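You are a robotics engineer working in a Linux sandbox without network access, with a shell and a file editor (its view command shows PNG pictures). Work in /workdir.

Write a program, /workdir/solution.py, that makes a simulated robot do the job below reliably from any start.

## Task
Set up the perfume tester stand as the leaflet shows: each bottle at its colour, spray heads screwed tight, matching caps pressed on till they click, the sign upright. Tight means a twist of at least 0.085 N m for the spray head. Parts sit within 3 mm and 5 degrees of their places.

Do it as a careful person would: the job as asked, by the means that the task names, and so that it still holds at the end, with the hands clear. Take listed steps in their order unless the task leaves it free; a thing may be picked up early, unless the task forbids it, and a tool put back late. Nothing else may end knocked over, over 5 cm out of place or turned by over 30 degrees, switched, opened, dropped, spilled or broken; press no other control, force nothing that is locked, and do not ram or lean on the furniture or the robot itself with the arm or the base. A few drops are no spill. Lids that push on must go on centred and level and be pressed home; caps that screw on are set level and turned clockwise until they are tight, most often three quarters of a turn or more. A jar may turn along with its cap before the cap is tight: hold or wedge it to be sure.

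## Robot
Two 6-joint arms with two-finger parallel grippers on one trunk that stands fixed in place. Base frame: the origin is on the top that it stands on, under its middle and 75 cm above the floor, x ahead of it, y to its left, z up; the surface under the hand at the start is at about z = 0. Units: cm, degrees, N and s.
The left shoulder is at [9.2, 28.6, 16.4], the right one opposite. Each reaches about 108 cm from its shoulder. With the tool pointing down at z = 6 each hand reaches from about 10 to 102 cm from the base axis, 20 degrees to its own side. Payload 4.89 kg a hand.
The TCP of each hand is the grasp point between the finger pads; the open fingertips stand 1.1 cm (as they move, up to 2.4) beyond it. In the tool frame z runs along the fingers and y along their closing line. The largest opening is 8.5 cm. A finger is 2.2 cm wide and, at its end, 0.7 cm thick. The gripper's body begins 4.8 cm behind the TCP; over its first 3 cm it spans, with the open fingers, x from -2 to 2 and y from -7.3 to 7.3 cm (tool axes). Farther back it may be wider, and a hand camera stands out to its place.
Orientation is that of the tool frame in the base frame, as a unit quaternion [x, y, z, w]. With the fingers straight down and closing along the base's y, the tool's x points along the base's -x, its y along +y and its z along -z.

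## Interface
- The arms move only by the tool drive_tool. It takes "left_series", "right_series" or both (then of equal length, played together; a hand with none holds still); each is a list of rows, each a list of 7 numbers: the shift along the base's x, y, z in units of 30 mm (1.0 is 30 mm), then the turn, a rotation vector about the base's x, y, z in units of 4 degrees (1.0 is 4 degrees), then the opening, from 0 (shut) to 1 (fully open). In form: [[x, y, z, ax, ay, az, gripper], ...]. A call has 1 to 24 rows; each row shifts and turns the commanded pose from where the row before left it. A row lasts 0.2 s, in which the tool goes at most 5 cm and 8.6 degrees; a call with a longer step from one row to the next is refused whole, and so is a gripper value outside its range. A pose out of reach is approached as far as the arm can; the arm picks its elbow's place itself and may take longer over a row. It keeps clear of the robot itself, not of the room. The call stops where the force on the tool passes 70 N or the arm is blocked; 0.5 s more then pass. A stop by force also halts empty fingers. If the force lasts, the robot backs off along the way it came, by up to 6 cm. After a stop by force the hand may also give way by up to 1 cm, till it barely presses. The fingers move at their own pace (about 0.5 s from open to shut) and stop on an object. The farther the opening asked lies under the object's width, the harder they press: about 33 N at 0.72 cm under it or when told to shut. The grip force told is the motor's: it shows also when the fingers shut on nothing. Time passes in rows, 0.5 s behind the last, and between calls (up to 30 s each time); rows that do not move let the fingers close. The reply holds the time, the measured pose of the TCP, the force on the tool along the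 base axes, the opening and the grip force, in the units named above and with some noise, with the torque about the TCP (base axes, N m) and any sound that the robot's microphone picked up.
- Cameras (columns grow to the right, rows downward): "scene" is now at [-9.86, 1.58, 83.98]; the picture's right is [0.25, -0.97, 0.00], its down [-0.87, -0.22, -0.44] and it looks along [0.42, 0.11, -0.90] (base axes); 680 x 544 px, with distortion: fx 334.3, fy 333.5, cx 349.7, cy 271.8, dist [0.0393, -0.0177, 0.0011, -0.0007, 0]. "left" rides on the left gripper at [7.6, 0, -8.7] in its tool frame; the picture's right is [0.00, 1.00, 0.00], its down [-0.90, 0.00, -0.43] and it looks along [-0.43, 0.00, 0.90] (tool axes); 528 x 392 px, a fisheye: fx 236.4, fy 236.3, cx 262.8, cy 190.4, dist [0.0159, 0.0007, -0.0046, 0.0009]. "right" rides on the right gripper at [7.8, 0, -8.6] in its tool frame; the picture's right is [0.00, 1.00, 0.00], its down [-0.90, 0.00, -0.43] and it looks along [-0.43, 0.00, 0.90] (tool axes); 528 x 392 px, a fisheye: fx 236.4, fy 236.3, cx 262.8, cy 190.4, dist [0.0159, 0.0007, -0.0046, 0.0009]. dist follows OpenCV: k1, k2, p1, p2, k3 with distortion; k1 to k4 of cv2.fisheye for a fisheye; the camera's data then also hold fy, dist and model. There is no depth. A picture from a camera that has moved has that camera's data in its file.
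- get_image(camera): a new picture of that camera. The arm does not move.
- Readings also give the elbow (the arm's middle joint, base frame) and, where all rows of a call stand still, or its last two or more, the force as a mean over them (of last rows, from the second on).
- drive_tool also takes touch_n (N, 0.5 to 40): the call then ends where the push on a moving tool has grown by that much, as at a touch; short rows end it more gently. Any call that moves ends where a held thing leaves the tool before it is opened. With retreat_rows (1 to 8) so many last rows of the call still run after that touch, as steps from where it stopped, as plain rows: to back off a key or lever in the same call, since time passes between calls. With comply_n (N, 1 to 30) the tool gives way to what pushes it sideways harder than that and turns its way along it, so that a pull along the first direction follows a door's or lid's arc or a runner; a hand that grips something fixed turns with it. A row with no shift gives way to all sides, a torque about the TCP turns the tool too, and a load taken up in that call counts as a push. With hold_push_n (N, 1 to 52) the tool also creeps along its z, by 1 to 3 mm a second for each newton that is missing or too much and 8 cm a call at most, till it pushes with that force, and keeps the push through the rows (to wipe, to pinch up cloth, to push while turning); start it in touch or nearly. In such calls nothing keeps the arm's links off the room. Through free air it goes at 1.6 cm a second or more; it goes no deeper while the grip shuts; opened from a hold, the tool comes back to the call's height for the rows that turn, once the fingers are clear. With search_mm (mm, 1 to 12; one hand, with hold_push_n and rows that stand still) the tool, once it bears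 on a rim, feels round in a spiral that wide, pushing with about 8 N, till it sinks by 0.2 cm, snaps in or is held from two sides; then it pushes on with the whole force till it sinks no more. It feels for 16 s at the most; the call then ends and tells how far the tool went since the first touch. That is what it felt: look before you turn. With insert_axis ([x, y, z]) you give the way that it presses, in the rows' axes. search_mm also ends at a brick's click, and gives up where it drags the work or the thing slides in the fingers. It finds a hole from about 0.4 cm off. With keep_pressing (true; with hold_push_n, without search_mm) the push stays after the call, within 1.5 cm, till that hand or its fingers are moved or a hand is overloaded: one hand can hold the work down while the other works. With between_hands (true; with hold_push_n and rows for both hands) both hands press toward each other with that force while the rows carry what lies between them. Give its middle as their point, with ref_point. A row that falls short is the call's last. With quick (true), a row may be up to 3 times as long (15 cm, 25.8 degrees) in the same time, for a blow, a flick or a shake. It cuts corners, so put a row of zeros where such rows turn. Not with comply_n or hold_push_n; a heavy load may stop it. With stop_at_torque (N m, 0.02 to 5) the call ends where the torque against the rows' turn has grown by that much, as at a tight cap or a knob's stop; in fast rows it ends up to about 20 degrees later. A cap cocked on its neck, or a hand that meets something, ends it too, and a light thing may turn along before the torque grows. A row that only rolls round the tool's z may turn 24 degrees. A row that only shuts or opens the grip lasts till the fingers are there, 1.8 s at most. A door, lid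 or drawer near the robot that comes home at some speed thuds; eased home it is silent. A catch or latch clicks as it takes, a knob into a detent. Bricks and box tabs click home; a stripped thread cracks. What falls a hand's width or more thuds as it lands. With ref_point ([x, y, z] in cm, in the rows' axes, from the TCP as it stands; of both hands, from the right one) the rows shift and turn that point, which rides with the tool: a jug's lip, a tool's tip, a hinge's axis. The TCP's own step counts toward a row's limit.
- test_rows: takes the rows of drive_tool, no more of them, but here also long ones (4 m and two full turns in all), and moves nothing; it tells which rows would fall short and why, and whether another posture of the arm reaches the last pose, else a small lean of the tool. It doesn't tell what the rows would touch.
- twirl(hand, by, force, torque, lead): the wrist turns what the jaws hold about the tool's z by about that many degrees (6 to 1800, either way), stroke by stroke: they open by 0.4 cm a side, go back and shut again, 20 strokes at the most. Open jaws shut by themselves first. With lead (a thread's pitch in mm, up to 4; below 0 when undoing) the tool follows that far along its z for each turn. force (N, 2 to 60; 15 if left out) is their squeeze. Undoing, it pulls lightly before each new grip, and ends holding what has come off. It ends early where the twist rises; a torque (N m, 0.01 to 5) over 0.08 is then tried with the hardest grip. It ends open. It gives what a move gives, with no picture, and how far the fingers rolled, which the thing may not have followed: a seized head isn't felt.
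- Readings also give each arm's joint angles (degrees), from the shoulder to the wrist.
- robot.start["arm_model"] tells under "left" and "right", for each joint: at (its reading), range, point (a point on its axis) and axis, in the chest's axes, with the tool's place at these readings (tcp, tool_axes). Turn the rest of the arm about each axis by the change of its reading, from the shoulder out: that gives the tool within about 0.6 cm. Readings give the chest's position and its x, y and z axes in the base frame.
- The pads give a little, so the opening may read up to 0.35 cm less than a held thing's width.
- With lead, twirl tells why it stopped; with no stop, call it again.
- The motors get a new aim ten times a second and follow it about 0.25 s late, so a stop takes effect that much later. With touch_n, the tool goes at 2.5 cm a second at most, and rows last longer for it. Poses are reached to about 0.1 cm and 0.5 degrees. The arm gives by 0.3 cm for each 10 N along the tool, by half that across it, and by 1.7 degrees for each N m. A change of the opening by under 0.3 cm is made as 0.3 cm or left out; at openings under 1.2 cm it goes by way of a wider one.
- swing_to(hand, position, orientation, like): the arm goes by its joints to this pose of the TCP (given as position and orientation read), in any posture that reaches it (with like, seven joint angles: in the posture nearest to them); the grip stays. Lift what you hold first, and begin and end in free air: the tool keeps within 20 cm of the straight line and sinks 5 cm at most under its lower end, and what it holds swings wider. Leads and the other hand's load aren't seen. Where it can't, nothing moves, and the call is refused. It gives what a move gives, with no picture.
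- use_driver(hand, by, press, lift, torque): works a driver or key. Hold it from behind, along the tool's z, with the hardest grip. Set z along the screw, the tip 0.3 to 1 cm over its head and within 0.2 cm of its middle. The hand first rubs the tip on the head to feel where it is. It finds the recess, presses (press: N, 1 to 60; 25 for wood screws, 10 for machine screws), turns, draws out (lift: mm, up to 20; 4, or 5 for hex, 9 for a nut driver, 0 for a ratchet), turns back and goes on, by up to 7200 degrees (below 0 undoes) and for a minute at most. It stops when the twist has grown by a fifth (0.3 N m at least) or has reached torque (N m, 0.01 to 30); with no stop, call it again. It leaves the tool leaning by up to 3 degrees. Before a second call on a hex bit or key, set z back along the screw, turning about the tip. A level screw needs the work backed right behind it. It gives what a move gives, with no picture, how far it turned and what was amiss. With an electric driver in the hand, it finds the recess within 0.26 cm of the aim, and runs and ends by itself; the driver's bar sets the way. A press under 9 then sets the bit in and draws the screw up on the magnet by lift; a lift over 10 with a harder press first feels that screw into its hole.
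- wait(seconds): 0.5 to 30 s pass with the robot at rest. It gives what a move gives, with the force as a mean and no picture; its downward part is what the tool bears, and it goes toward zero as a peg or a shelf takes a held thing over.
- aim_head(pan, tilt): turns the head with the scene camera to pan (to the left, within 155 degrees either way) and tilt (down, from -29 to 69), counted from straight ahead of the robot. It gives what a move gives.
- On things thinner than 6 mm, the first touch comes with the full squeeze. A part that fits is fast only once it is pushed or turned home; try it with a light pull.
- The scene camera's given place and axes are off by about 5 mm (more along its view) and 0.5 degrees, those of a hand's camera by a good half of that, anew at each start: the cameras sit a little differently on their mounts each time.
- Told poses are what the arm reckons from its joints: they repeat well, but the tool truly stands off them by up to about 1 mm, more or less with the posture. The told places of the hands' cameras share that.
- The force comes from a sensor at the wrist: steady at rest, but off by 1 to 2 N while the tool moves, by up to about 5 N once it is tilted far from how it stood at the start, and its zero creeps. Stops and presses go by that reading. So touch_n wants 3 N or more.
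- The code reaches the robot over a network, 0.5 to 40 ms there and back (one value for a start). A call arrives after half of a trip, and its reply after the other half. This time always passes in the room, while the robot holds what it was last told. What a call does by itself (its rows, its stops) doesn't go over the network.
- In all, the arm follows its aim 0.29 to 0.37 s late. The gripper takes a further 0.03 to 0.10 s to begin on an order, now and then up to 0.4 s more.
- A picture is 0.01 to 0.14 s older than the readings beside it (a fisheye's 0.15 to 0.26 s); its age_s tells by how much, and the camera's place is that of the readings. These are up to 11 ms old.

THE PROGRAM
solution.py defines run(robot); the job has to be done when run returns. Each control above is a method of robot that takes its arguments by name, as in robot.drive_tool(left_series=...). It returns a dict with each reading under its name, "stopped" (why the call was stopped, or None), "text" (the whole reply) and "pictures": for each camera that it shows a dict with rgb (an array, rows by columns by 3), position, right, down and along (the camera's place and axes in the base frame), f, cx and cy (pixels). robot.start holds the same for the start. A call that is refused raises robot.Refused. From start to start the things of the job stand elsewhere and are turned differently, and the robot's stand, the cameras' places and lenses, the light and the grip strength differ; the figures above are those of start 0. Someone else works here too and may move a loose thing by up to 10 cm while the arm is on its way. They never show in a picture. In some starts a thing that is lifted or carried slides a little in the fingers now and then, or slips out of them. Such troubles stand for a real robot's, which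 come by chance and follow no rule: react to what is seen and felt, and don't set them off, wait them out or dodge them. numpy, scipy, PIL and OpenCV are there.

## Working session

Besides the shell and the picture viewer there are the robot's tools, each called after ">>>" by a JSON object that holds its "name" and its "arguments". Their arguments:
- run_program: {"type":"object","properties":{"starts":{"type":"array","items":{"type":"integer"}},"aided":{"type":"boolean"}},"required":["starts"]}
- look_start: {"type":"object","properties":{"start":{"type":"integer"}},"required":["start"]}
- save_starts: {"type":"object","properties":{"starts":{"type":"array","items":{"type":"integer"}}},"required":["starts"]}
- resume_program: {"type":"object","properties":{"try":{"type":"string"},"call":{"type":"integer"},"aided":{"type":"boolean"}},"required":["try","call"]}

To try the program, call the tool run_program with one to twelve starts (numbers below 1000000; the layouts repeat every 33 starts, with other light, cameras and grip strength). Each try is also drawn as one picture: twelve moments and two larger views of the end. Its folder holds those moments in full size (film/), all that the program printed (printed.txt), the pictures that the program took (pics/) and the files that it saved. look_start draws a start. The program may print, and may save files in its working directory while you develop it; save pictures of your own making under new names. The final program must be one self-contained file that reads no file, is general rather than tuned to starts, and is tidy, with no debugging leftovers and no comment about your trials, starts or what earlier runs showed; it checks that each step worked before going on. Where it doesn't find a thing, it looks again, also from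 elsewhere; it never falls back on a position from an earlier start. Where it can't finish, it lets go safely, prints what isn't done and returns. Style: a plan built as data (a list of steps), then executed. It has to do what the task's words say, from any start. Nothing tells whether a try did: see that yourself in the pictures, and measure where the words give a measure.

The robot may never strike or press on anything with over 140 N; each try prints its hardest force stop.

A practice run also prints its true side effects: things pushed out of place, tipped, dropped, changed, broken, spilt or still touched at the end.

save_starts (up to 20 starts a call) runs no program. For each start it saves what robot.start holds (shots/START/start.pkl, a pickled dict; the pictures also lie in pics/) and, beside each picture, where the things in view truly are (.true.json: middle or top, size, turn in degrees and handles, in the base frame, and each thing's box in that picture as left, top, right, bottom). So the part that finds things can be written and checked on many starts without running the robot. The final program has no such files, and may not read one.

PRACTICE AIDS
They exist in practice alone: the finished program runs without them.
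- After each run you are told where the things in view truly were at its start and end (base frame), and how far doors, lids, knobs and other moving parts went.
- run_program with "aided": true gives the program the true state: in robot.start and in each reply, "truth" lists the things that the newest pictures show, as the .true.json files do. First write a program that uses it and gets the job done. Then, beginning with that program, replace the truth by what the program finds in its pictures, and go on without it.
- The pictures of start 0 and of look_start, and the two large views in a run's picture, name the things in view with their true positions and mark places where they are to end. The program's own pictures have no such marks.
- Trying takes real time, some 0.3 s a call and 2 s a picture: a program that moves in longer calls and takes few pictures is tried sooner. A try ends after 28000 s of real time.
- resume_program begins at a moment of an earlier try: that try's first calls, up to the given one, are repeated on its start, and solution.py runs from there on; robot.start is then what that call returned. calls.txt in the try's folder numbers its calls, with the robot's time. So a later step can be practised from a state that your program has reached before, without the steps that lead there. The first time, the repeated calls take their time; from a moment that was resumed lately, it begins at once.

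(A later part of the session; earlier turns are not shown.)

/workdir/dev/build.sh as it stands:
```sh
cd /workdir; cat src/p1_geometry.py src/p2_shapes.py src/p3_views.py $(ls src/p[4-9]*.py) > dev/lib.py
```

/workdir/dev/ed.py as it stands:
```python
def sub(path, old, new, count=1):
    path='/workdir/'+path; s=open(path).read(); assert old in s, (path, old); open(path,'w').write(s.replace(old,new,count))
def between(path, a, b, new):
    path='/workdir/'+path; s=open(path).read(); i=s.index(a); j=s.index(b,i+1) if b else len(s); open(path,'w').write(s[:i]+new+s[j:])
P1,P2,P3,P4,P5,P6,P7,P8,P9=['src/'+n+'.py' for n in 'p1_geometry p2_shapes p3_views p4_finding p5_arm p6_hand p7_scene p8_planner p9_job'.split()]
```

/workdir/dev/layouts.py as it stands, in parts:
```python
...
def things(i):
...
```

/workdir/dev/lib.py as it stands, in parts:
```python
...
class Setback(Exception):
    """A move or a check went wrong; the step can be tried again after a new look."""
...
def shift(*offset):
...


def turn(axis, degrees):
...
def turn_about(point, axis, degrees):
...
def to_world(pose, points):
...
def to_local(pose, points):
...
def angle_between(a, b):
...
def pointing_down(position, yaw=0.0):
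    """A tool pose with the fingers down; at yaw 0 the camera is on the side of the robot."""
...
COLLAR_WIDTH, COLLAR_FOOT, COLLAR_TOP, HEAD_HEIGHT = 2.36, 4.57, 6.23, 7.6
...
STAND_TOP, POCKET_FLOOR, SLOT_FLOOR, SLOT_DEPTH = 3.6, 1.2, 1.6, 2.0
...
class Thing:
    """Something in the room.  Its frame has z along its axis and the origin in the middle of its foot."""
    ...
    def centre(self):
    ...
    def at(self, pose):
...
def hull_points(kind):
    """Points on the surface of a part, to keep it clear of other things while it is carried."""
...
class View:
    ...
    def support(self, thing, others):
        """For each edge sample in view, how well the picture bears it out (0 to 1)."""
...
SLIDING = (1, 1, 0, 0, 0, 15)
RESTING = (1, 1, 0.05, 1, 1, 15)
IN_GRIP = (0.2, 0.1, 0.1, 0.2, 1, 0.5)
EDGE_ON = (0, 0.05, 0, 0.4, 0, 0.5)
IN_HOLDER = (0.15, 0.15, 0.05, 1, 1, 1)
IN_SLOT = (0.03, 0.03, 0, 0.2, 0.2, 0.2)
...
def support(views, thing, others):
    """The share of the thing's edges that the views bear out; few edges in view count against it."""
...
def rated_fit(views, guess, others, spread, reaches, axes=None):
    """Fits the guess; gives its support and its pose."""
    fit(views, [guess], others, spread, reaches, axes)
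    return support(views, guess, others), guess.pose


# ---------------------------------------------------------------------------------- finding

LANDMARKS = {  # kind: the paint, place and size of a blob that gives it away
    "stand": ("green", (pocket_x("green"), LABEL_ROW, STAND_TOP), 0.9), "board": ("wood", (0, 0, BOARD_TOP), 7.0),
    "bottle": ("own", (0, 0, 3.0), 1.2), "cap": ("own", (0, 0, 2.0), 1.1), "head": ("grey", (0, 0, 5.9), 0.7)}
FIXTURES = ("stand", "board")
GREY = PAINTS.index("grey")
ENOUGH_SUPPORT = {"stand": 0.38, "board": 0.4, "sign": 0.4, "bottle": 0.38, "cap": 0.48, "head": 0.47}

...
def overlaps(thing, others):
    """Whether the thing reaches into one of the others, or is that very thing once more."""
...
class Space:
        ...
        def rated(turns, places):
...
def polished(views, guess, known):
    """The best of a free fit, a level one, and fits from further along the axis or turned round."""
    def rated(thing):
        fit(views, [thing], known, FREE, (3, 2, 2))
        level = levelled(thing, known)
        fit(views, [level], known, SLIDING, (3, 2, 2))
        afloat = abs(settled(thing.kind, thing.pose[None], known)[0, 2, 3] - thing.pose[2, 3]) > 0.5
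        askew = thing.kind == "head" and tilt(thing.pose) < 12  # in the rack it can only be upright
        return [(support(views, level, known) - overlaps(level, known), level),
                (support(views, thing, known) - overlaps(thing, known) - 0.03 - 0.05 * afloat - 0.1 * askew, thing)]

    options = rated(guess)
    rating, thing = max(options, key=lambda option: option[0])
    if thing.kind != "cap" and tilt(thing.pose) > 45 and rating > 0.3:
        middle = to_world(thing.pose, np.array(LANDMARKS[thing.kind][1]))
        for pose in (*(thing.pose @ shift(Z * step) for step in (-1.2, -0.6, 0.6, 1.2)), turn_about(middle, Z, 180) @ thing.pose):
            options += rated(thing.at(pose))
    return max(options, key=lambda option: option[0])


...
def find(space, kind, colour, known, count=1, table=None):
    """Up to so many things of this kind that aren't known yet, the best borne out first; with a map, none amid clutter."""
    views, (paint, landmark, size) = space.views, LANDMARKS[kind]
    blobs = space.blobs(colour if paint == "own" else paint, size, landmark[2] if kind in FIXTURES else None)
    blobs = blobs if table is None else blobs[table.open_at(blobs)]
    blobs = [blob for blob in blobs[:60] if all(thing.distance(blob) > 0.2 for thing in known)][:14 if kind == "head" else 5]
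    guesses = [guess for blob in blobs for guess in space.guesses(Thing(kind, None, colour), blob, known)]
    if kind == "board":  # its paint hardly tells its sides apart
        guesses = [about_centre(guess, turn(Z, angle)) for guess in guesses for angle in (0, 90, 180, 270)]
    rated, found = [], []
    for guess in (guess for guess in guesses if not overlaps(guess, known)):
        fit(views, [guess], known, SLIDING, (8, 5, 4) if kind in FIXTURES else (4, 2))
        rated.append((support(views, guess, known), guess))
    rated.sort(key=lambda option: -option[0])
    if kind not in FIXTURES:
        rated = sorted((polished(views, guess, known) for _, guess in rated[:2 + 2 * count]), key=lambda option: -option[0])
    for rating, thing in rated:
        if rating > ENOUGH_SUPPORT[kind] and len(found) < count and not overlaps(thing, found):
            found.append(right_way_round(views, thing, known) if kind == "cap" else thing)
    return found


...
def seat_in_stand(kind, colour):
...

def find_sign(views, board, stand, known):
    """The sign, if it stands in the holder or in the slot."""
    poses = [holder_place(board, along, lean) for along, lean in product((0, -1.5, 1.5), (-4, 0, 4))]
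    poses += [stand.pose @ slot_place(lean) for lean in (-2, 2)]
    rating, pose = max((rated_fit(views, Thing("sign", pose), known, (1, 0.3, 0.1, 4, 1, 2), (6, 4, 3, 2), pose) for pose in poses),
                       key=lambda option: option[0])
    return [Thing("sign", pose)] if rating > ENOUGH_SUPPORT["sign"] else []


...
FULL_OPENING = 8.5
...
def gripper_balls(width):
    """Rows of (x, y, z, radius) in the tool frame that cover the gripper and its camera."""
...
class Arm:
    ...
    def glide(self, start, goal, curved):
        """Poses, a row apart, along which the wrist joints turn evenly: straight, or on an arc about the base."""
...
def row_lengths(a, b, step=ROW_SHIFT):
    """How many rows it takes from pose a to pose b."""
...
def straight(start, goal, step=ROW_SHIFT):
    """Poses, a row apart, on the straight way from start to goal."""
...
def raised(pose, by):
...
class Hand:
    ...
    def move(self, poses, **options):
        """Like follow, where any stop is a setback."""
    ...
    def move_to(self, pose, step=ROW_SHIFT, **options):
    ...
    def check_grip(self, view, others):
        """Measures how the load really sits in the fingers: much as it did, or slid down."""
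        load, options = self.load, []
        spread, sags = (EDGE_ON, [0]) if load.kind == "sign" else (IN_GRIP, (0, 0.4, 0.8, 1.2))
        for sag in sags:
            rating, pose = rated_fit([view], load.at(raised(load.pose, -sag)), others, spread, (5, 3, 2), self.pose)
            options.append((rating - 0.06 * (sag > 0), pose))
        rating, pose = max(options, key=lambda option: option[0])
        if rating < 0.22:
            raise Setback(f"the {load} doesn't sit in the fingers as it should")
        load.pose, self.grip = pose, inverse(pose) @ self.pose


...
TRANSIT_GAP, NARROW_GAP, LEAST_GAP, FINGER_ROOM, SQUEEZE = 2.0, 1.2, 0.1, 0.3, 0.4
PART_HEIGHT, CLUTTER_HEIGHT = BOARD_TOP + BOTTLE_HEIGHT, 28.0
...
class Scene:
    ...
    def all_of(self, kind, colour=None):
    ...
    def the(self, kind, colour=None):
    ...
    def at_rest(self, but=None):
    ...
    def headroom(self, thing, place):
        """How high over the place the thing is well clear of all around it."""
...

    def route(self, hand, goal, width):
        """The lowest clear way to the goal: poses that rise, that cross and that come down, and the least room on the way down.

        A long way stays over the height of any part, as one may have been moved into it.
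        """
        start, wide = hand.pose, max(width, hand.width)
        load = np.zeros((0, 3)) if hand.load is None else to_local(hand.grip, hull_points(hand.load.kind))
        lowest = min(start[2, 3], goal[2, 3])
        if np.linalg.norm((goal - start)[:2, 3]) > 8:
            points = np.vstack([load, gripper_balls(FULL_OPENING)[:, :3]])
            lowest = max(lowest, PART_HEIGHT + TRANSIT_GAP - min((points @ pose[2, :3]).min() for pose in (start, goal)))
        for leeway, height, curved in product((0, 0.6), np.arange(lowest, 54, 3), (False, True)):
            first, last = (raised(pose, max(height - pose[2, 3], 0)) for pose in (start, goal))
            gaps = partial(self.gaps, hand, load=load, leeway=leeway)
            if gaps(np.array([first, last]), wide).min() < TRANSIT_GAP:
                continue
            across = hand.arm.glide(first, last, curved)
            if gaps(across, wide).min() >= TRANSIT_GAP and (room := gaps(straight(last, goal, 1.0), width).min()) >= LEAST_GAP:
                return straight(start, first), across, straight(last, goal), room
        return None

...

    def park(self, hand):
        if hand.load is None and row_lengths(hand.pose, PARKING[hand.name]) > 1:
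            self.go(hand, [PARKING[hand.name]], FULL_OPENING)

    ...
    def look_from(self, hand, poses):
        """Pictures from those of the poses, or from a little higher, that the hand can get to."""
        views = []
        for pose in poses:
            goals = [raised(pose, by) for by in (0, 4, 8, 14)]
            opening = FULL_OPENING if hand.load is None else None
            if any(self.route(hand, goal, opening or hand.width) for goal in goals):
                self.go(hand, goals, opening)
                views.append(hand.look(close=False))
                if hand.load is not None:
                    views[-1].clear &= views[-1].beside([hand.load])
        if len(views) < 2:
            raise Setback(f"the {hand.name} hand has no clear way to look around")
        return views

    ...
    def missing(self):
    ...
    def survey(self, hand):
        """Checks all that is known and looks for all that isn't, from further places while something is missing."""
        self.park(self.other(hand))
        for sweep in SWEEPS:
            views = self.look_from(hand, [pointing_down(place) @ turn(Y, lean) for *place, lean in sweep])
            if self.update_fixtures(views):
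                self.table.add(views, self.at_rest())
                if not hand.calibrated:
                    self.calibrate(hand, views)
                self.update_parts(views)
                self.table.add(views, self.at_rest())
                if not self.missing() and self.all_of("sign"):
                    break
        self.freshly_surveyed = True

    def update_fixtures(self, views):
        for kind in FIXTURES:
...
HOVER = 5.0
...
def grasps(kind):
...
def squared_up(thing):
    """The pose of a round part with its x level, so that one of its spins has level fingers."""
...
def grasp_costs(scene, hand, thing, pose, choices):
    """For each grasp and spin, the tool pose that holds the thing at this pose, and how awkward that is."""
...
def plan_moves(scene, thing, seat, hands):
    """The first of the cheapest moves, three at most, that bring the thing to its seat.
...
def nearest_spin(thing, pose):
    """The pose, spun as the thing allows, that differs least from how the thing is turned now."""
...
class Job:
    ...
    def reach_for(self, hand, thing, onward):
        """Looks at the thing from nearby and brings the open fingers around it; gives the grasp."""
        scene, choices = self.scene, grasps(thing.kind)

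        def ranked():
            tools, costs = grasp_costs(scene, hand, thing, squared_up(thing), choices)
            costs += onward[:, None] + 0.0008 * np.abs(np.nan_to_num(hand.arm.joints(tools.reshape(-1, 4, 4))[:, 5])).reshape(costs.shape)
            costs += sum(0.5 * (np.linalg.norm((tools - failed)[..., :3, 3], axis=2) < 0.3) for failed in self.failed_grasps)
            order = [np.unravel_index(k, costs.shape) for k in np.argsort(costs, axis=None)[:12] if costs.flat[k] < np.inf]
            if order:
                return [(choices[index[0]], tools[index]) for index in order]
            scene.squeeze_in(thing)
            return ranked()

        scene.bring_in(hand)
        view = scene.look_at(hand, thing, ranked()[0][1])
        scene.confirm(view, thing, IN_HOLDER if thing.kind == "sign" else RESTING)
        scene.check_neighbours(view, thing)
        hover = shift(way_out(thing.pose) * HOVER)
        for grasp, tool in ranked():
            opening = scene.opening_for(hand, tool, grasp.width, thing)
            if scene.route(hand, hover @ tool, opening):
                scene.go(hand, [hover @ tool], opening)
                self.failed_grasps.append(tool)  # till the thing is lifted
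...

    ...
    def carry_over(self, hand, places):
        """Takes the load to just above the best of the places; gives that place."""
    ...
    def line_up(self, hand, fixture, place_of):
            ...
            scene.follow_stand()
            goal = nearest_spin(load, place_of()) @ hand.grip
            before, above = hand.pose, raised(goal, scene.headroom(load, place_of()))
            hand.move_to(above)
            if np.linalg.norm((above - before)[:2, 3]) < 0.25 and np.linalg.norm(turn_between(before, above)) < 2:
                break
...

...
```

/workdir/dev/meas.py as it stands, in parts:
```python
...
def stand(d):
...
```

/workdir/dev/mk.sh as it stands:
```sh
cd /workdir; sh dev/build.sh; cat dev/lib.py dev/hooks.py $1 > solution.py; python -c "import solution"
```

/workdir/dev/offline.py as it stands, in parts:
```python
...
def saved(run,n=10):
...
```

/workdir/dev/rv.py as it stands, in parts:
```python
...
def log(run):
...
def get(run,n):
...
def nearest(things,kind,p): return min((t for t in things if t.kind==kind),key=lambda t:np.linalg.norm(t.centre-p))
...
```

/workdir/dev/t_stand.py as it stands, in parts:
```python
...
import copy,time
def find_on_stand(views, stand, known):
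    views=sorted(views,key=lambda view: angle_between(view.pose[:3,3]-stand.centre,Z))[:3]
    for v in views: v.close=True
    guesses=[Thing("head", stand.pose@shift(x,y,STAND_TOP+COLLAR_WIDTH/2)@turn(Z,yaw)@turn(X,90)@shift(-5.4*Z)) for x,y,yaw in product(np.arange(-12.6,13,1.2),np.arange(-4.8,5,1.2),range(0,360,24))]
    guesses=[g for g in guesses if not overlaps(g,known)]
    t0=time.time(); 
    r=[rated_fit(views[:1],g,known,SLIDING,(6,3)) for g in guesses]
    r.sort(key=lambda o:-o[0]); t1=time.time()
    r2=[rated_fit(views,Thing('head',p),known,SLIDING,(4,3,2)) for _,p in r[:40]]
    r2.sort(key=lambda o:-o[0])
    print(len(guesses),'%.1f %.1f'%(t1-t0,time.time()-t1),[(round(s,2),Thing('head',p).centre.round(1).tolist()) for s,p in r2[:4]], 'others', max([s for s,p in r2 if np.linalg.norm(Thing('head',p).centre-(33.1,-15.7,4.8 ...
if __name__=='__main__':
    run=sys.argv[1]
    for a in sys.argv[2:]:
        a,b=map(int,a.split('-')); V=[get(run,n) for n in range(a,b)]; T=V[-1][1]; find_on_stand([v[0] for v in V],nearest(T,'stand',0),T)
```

```bash
cd /workdir/dev; export OMP_NUM_THREADS=1; python - <<'EOF'
from ed import *
sub(P4,'''def find_sign(''','''def find_on_stand(views, stand, known):
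    """A spray head that lies on the stand.  Their paints are much alike, so it is told by its edges alone."""
    views = sorted(views, key=lambda view: angle_between(view.pose[:3, 3] - stand.centre, Z))[:3]
    for view in views:
        view.close = True
    poses = [stand.pose @ shift(x, y, STAND_TOP + COLLAR_WIDTH / 2) @ turn(Z, yaw) @ turn(X, 90) @ shift(-Z * (COLLAR_FOOT + COLLAR_TOP) / 2)
             for x, y, yaw in product(np.arange(-12.6, 13, 1.2), np.arange(-4.8, 5, 1.2), range(0, 360, 24))]
    rough = [rated_fit(views[:1], Thing("head", pose), known, SLIDING, (6, 3)) for pose in poses if not overlaps(Thing("head", pose), known)]
    rating, pose = best_of(rated_fit(views, Thing("head", pose), known, SLIDING, (4, 3, 2))
                           for _, pose in sorted(rough, key=lambda option: -option[0])[:40])
    return [Thing("head", pose)] if rating > 0.62 else []


def find_sign(''')
sub(P4,'''    rating, pose = max((rated_fit(views, Thing("sign", pose), known, (1, 0.3, 0.1, 4, 1, 2), (6, 4, 3, 2), pose) for pose in poses),
                       key=lambda option: option[0])''','''    rating, pose = best_of(rated_fit(views, Thing("sign", pose), known, (1, 0.3, 0.1, 4, 1, 2), (6, 4, 3, 2), pose) for pose in poses)''')
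sub(P4,'''    rating, thing = max(options, key=lambda option: option[0])''','''    rating, thing = best_of(options)''')
sub(P4,'''    return max(options, key=lambda option: option[0])''','''    return best_of(options)''')
sub(P4,'''sorted(rough, key=lambda option: -option[0])''','''best_first(rough)''')
sub(P4,'''    rated.sort(key=lambda option: -option[0])
''','''    rated = best_first(rated)
''')
sub(P4,'''sorted((polished(views, guess, known) for _, guess in rated[:2 + 2 * count]), key=lambda option: -option[0])''','''best_first(polished(views, guess, known) for _, guess in rated[:2 + 2 * count])''')
sub(P3,'''    return support(views, guess, others), guess.pose
''','''    return support(views, guess, others), guess.pose


def best_first(options):
    """Sorts options that begin with their rating."""
    return sorted(options, key=lambda option: -option[0])


def best_of(options):
    return best_first(options)[0]
''')
sub(P3,'''IN_GRIP = (0.2, 0.1, 0.1, 0.2, 1, 0.5)
''','''IN_GRIP = (0.2, 0.1, 0.1, 0.2, 1, 0.5)
PIVOTED = (0.2, 0.1, 0.1, 0.2, 3, 0.5)
''')
between(P6,'''        """Measures how the load really sits''','''        if rating < 0.22:''','''        """Measures how the load really sits in the fingers: much as it did, slid down, or, a spray head, turned between the pads."""
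        load, collar = self.load, to_world(self.load.pose, Z * COLLAR_TOP - Z)
        guesses = [(0, load.pose, EDGE_ON if load.kind == "sign" else IN_GRIP)]
        if load.kind != "sign":
            guesses += [(0.06, raised(load.pose, -sag), IN_GRIP) for sag in (0.4, 0.8, 1.2)]
        if load.kind == "head" and angle_between(load.axis, view.pose[:3, 3] - collar) > 12:
            guesses += [(0.085, turn_about(collar, self.pose[:3, 1], angle) @ load.pose, PIVOTED) for angle in (-28, -16, -8, 8, 16, 28)]
        fits = [(doubt, *rated_fit([view], load.at(pose), others, spread, (5, 3, 2), self.pose)) for doubt, pose, spread in guesses]
        rating, pose = best_of((rating - doubt, pose) for doubt, rating, pose in fits)
''')
sub(P9,'''            goal = nearest_spin(load, place_of()) @ hand.grip
            before, above = hand.pose, raised(goal, scene.headroom(load, place_of()))
''','''            before = hand.pose
            if angle_between(load.axis, place_of()[:3, 2]) > 5:
                self.carry_over(hand, [place_of()])
            goal = nearest_spin(load, place_of()) @ hand.grip
            above = raised(goal, scene.headroom(load, place_of()))
''')
between(P7,'''    def route(self''','''    def park(''','''    def route(self, hand, start, goal, width):
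        """The lowest clear way to the goal: poses that rise, that cross and that come down, and the least room on the way down.

        A long way stays over the height of any part, as one may have been moved into it.
        """
        wide, lowest = max(width, hand.width), min(start[2, 3], goal[2, 3])
        load = np.zeros((0, 3)) if hand.load is None else to_local(hand.grip, hull_points(hand.load.kind))
        if np.linalg.norm((goal - start)[:2, 3]) > 8:
            points = np.vstack([load, gripper_balls(FULL_OPENING)[:, :3]])
            lowest = max(lowest, PART_HEIGHT + TRANSIT_GAP - min((points @ pose[2, :3]).min() for pose in (start, goal)))
        for leeway, height, curved in product((0, 0.6), np.arange(lowest, 54, 3), (False, True)):
            first, last = (raised(pose, max(height - pose[2, 3], 0)) for pose in (start, goal))
            gaps = partial(self.gaps, hand, load=load, leeway=leeway)
            if gaps(np.array([first, last]), wide).min() < TRANSIT_GAP:
                continue
            across = hand.arm.glide(first, last, curved)
            if gaps(across, wide).min() >= TRANSIT_GAP and (room := gaps(straight(last, goal, 1.0), width).min()) >= LEAST_GAP:
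                return straight(start, first), across, straight(last, goal), room
        return None

    def routes(self, hand, goal, width):
        """The route to the goal, else two by way of the middle of the table, else none."""
        if direct := self.route(hand, hand.pose, goal, width):
            return [direct]
        middle = pointing_down((40, 8 * hand.arm.side, 30))
        second = self.route(hand, middle, goal, width)
        first = second and self.route(hand, hand.pose, middle, width)
        return [first, second] if first else []

    def go(self, hand, goals, opening=None):
        """Goes to the first of the goals that has a clear way, by touch where that is narrow; gives its number."""
        for number, goal in enumerate(goals):
            routes = self.routes(hand, goal, hand.width if opening is None else opening)
            for up, across, down, room in routes:
                if row_lengths(hand.pose, up[-1]) > 0.05:
                    hand.move(up)
                hand.opening = hand.opening if opening is None else opening
                if room > NARROW_GAP:
                    hand.move(np.concatenate([across, across[-1:], down]))
                else:
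                    hand.move(across)
                    hand.move_to(down[-1], 0.5, touch_n=6)
            if routes:
                return number
        raise Setback(f"the {hand.name} hand has no clear way")

''')
sub(P7,'if any(self.route(hand, goal, opening or hand.width)','if any(self.routes(hand, goal, opening or hand.width)')
sub(P9,'if scene.route(hand, hover @ tool, opening):','if scene.routes(hand, hover @ tool, opening):')
sub(P7,'''                    break
        self.freshly_surveyed = True
''','''                    break
        if self.all_of("stand") and ("head", None, 1) in self.missing():
            self.things += find_on_stand(views, self.the("stand"), self.at_rest())
        self.freshly_surveyed = True
''')
EOF
sh mk.sh; python - <<'EOF'
from rv import *
out=pickle.load(open('head_views.pkl','rb'))
A={}
for run,n,lean,tl in out[-45:]+[o for o in out if o[2]==45]:
    v,T,held=get(run,n); A.setdefault(lean,[]).append(round(float(angle_between(held.axis,v.pose[:3,3]-to_world(held.pose,Z*5.23))),0))
print({k:(min(a),max(a)) for k,a in A.items()})
run='029_start177'; V=[get(run,n) for n in range(62,71)]; T=V[-1][1]; print([t.centre for t in find_on_stand([v[0] for v in V],nearest(T,'stand',0),T)])
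EOF
python - <<'EOF'
from offline import *
import rv
s=saved('029_start187',42); h=s.hands['left']
th=[t for t in s.all_of('head') if t.centre[0]<20][0]
h.pose=rv.log('029_start187')[42][2]
tools,costs=grasp_costs(s,h,th,squared_up(th),grasps('head')); t=time.time(); print(len(s.routes(h,shift(Z*HOVER)@tools[17,12],3.5)),time.time()-t)
s=saved('029_start177',71); h=s.hands['left']; V=[rv.get('029_start177',n) for n in range(62,71)]
th=find_on_stand([v[0] for v in V],s.the('stand'),s.things)[0]; s.things.append(th)
m=plan_moves(s,th,s.the('stand').pose@seat_in_stand('head','green'),[h]); print(m.cost,m.last)
EOF
```

```text
{60: (24.0, 26.0), 45: (10.0, 12.0), 0: (33.0, 36.0)}
[array([ 33.09, -15.64,   4.78])]
2 0.39647674560546875
2.770361124983014 True
```

```bash
cd /workdir/dev; python - <<'EOF'
from ed import *
sub(P6,'view.pose[:3, 3] - collar) > 12:','view.pose[:3, 3] - collar) > 17:  # not seen end on')
EOF
sh mk.sh; python summ.py 029 | cut -c1-210 | head -50
```

```text
029_start110 takes 20 searches 3 turned [700, 673, 671, 664] lean 0.25 0.72 0.03 0.37 0.70 0.03 0.61 0.39 0.26 low []
     v22 spray head d[0.29, 0.12, 0.06] r[0.0, -0.2, -0.1] s0.64 e[0.09, -0.17, 0.29]
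029_start165 takes 18 searches 3 turned [682, 691, 678, 679] lean 0.25 0.73 0.09 0.26 0.75 0.08 0.27 0.23 0.70 0.19 0.09 0.69 low ['v38 blue cap 0.00']
     v28 spray head d[0.03, 0.01, 0.01] r[-0.0, -0.0, 0.1] s0.49 e[0.26, 0.09, -0.09]
     v30 spray head d[-0.29, -0.08, -0.03] r[-0.0, 0.3, -0.1] s0.56 e[0.16, 0.01, -0.07]
029_start171 takes 19 searches 0 turned [691, 681, 663, 677] lean 0.35 0.18 0.64 0.12 0.20 0.09 low ['v26 stand 0.44']
     v15 blue bottle d[0.06, 0.1, 0.37] r[0.0, 0.3, 0.0] s0.69 e[0.14, -0.05, -0.06]
     v46 blue cap d[-0.06, 0.06, 0.37] r[0.0, -0.1, 0.0] s0.56 e[0.01, -0.01, -0.34]
029_start172 takes 19 searches 3 turned [700, 700, 653, 676] lean 0.23 0.28 0.03 low []
     v32 spray head d[-0.27, -0.05, -0.04] r[0.0, 0.3, 0.0] s0.60 e[0.06, 0.06, -0.2]
029_start173 takes 20 searches 4 turned [691, 700, 677, 674] lean 0.35 0.35 0.67 0.30 0.33 0.69 0.32 0.34 0.16 low []
029_start177 takes 15 searches 5 turned [701, 706, 62, 525] lean  low []
     v29 spray head d[-0.11, -0.01, -0.01] r[-0.0, -0.0, -0.0] s0.36 e[-0.45, -0.71, -0.42]
     v30 spray head d[-1.13, -0.04, 0.58] r[0.0, 0.1, 0.0] s0.43 e[-0.36, -0.72, -1.65]
029_start180 takes 20 searches 1 turned [700, 681, 655, 675] lean 0.74 0.41 0.39 low ['v45 blue cap 0.00']
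     v23 spray head d[-0.07, -0.04, -0.02] r[-0.0, 0.0, 0.0] s0.31 e[-0.11, 0.21, -0.26]
     v30 spray head d[0.23, 0.06, 0.04] r[0.0, -0.0, -0.2] s0.42 e[0.08, 0.09, 0.16]
029_start184 takes 22 searches 3 turned [706, 665, 691, 669] lean 0.20 0.68 0.04 0.51 0.32 0.68 0.50 0.32 0.71 0.37 0.74 0.04 low []
     v36 spray head d[-0.14, 0.13, -0.02] r[-0.0, -0.0, 0.1] s0.41 e[0.07, -0.13, -0.12]
029_start187 takes 10 searches 0 turned [653, 681] lean  low []
     v23 blue bottle d[-0.11, 0.01, 0.35] r[0.0, 0.5, -0.0] s0.74 e[0.04, -0.14, 0.05]
029_start188 takes 21 searches 2 turned [691, 655, 654, 700] lean 0.29 0.65 0.15 0.29 0.41 0.10 0.28 0.69 0.19 0.33 0.20 0.23 low []
     v19 green bottle d[0.08, 0.14, 0.37] r[0.0, 0.5, 0.0] s0.68 e[0.06, 0.12, -0.07]
     v29 spray head d[-0.21, 0.08, -0.04] r[-0.0, -0.0, 0.1] s0.43 e[0.12, 0.07, 0.08]
     v34 spray head d[-0.29, 0.09, 0.34] r[0.0, -0.0, 0.0] s0.44 e[0.02, -0.19, -0.37]
     v36 spray head d[-0.2, 0.04, 0.29] r[0.0, -0.1, 0.0] s0.47 e[0.07, 0.13, -0.34]
     v51 sign d[0.0, -0.01, 0.0] r[-0.1, 0.0, 0.0] s0.49 e[-0.07, 0.06, 0.47]
029_start189 takes 21 searches 1 turned [696, 691, 668, 676] lean 0.15 0.49 0.00 0.25 0.20 0.72 0.27 0.19 0.72 0.39 0.21 0.70 low []
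     v35 spray head d[-0.21, 0.04, -0.03] r[-0.0, 0.1, -0.0] s0.50 e[0.01, -0.05, -0.15]
029_start190 takes 20 searches 3 turned [682, 682, 672, 672] lean 0.46 0.76 0.15 0.31 0.13 0.64 0.21 0.21 0.17 low []
     v11 pink bottle d[-0.14, 0.01, 0.31] r[0.0, 0.8, -0.0] s0.76 e[0.12, -0.09, -0.17]
     v28 spray head d[0.13, 0.07, 0.05] r[0.0, -0.1, -0.1] s0.67 e[0.08, 0.01, 0.29]
     v41 pink cap d[-0.21, 0.02, 0.35] r[0.0, 0.1, 0.0] s0.50 e[0.15, -0.04, -0.36]
```

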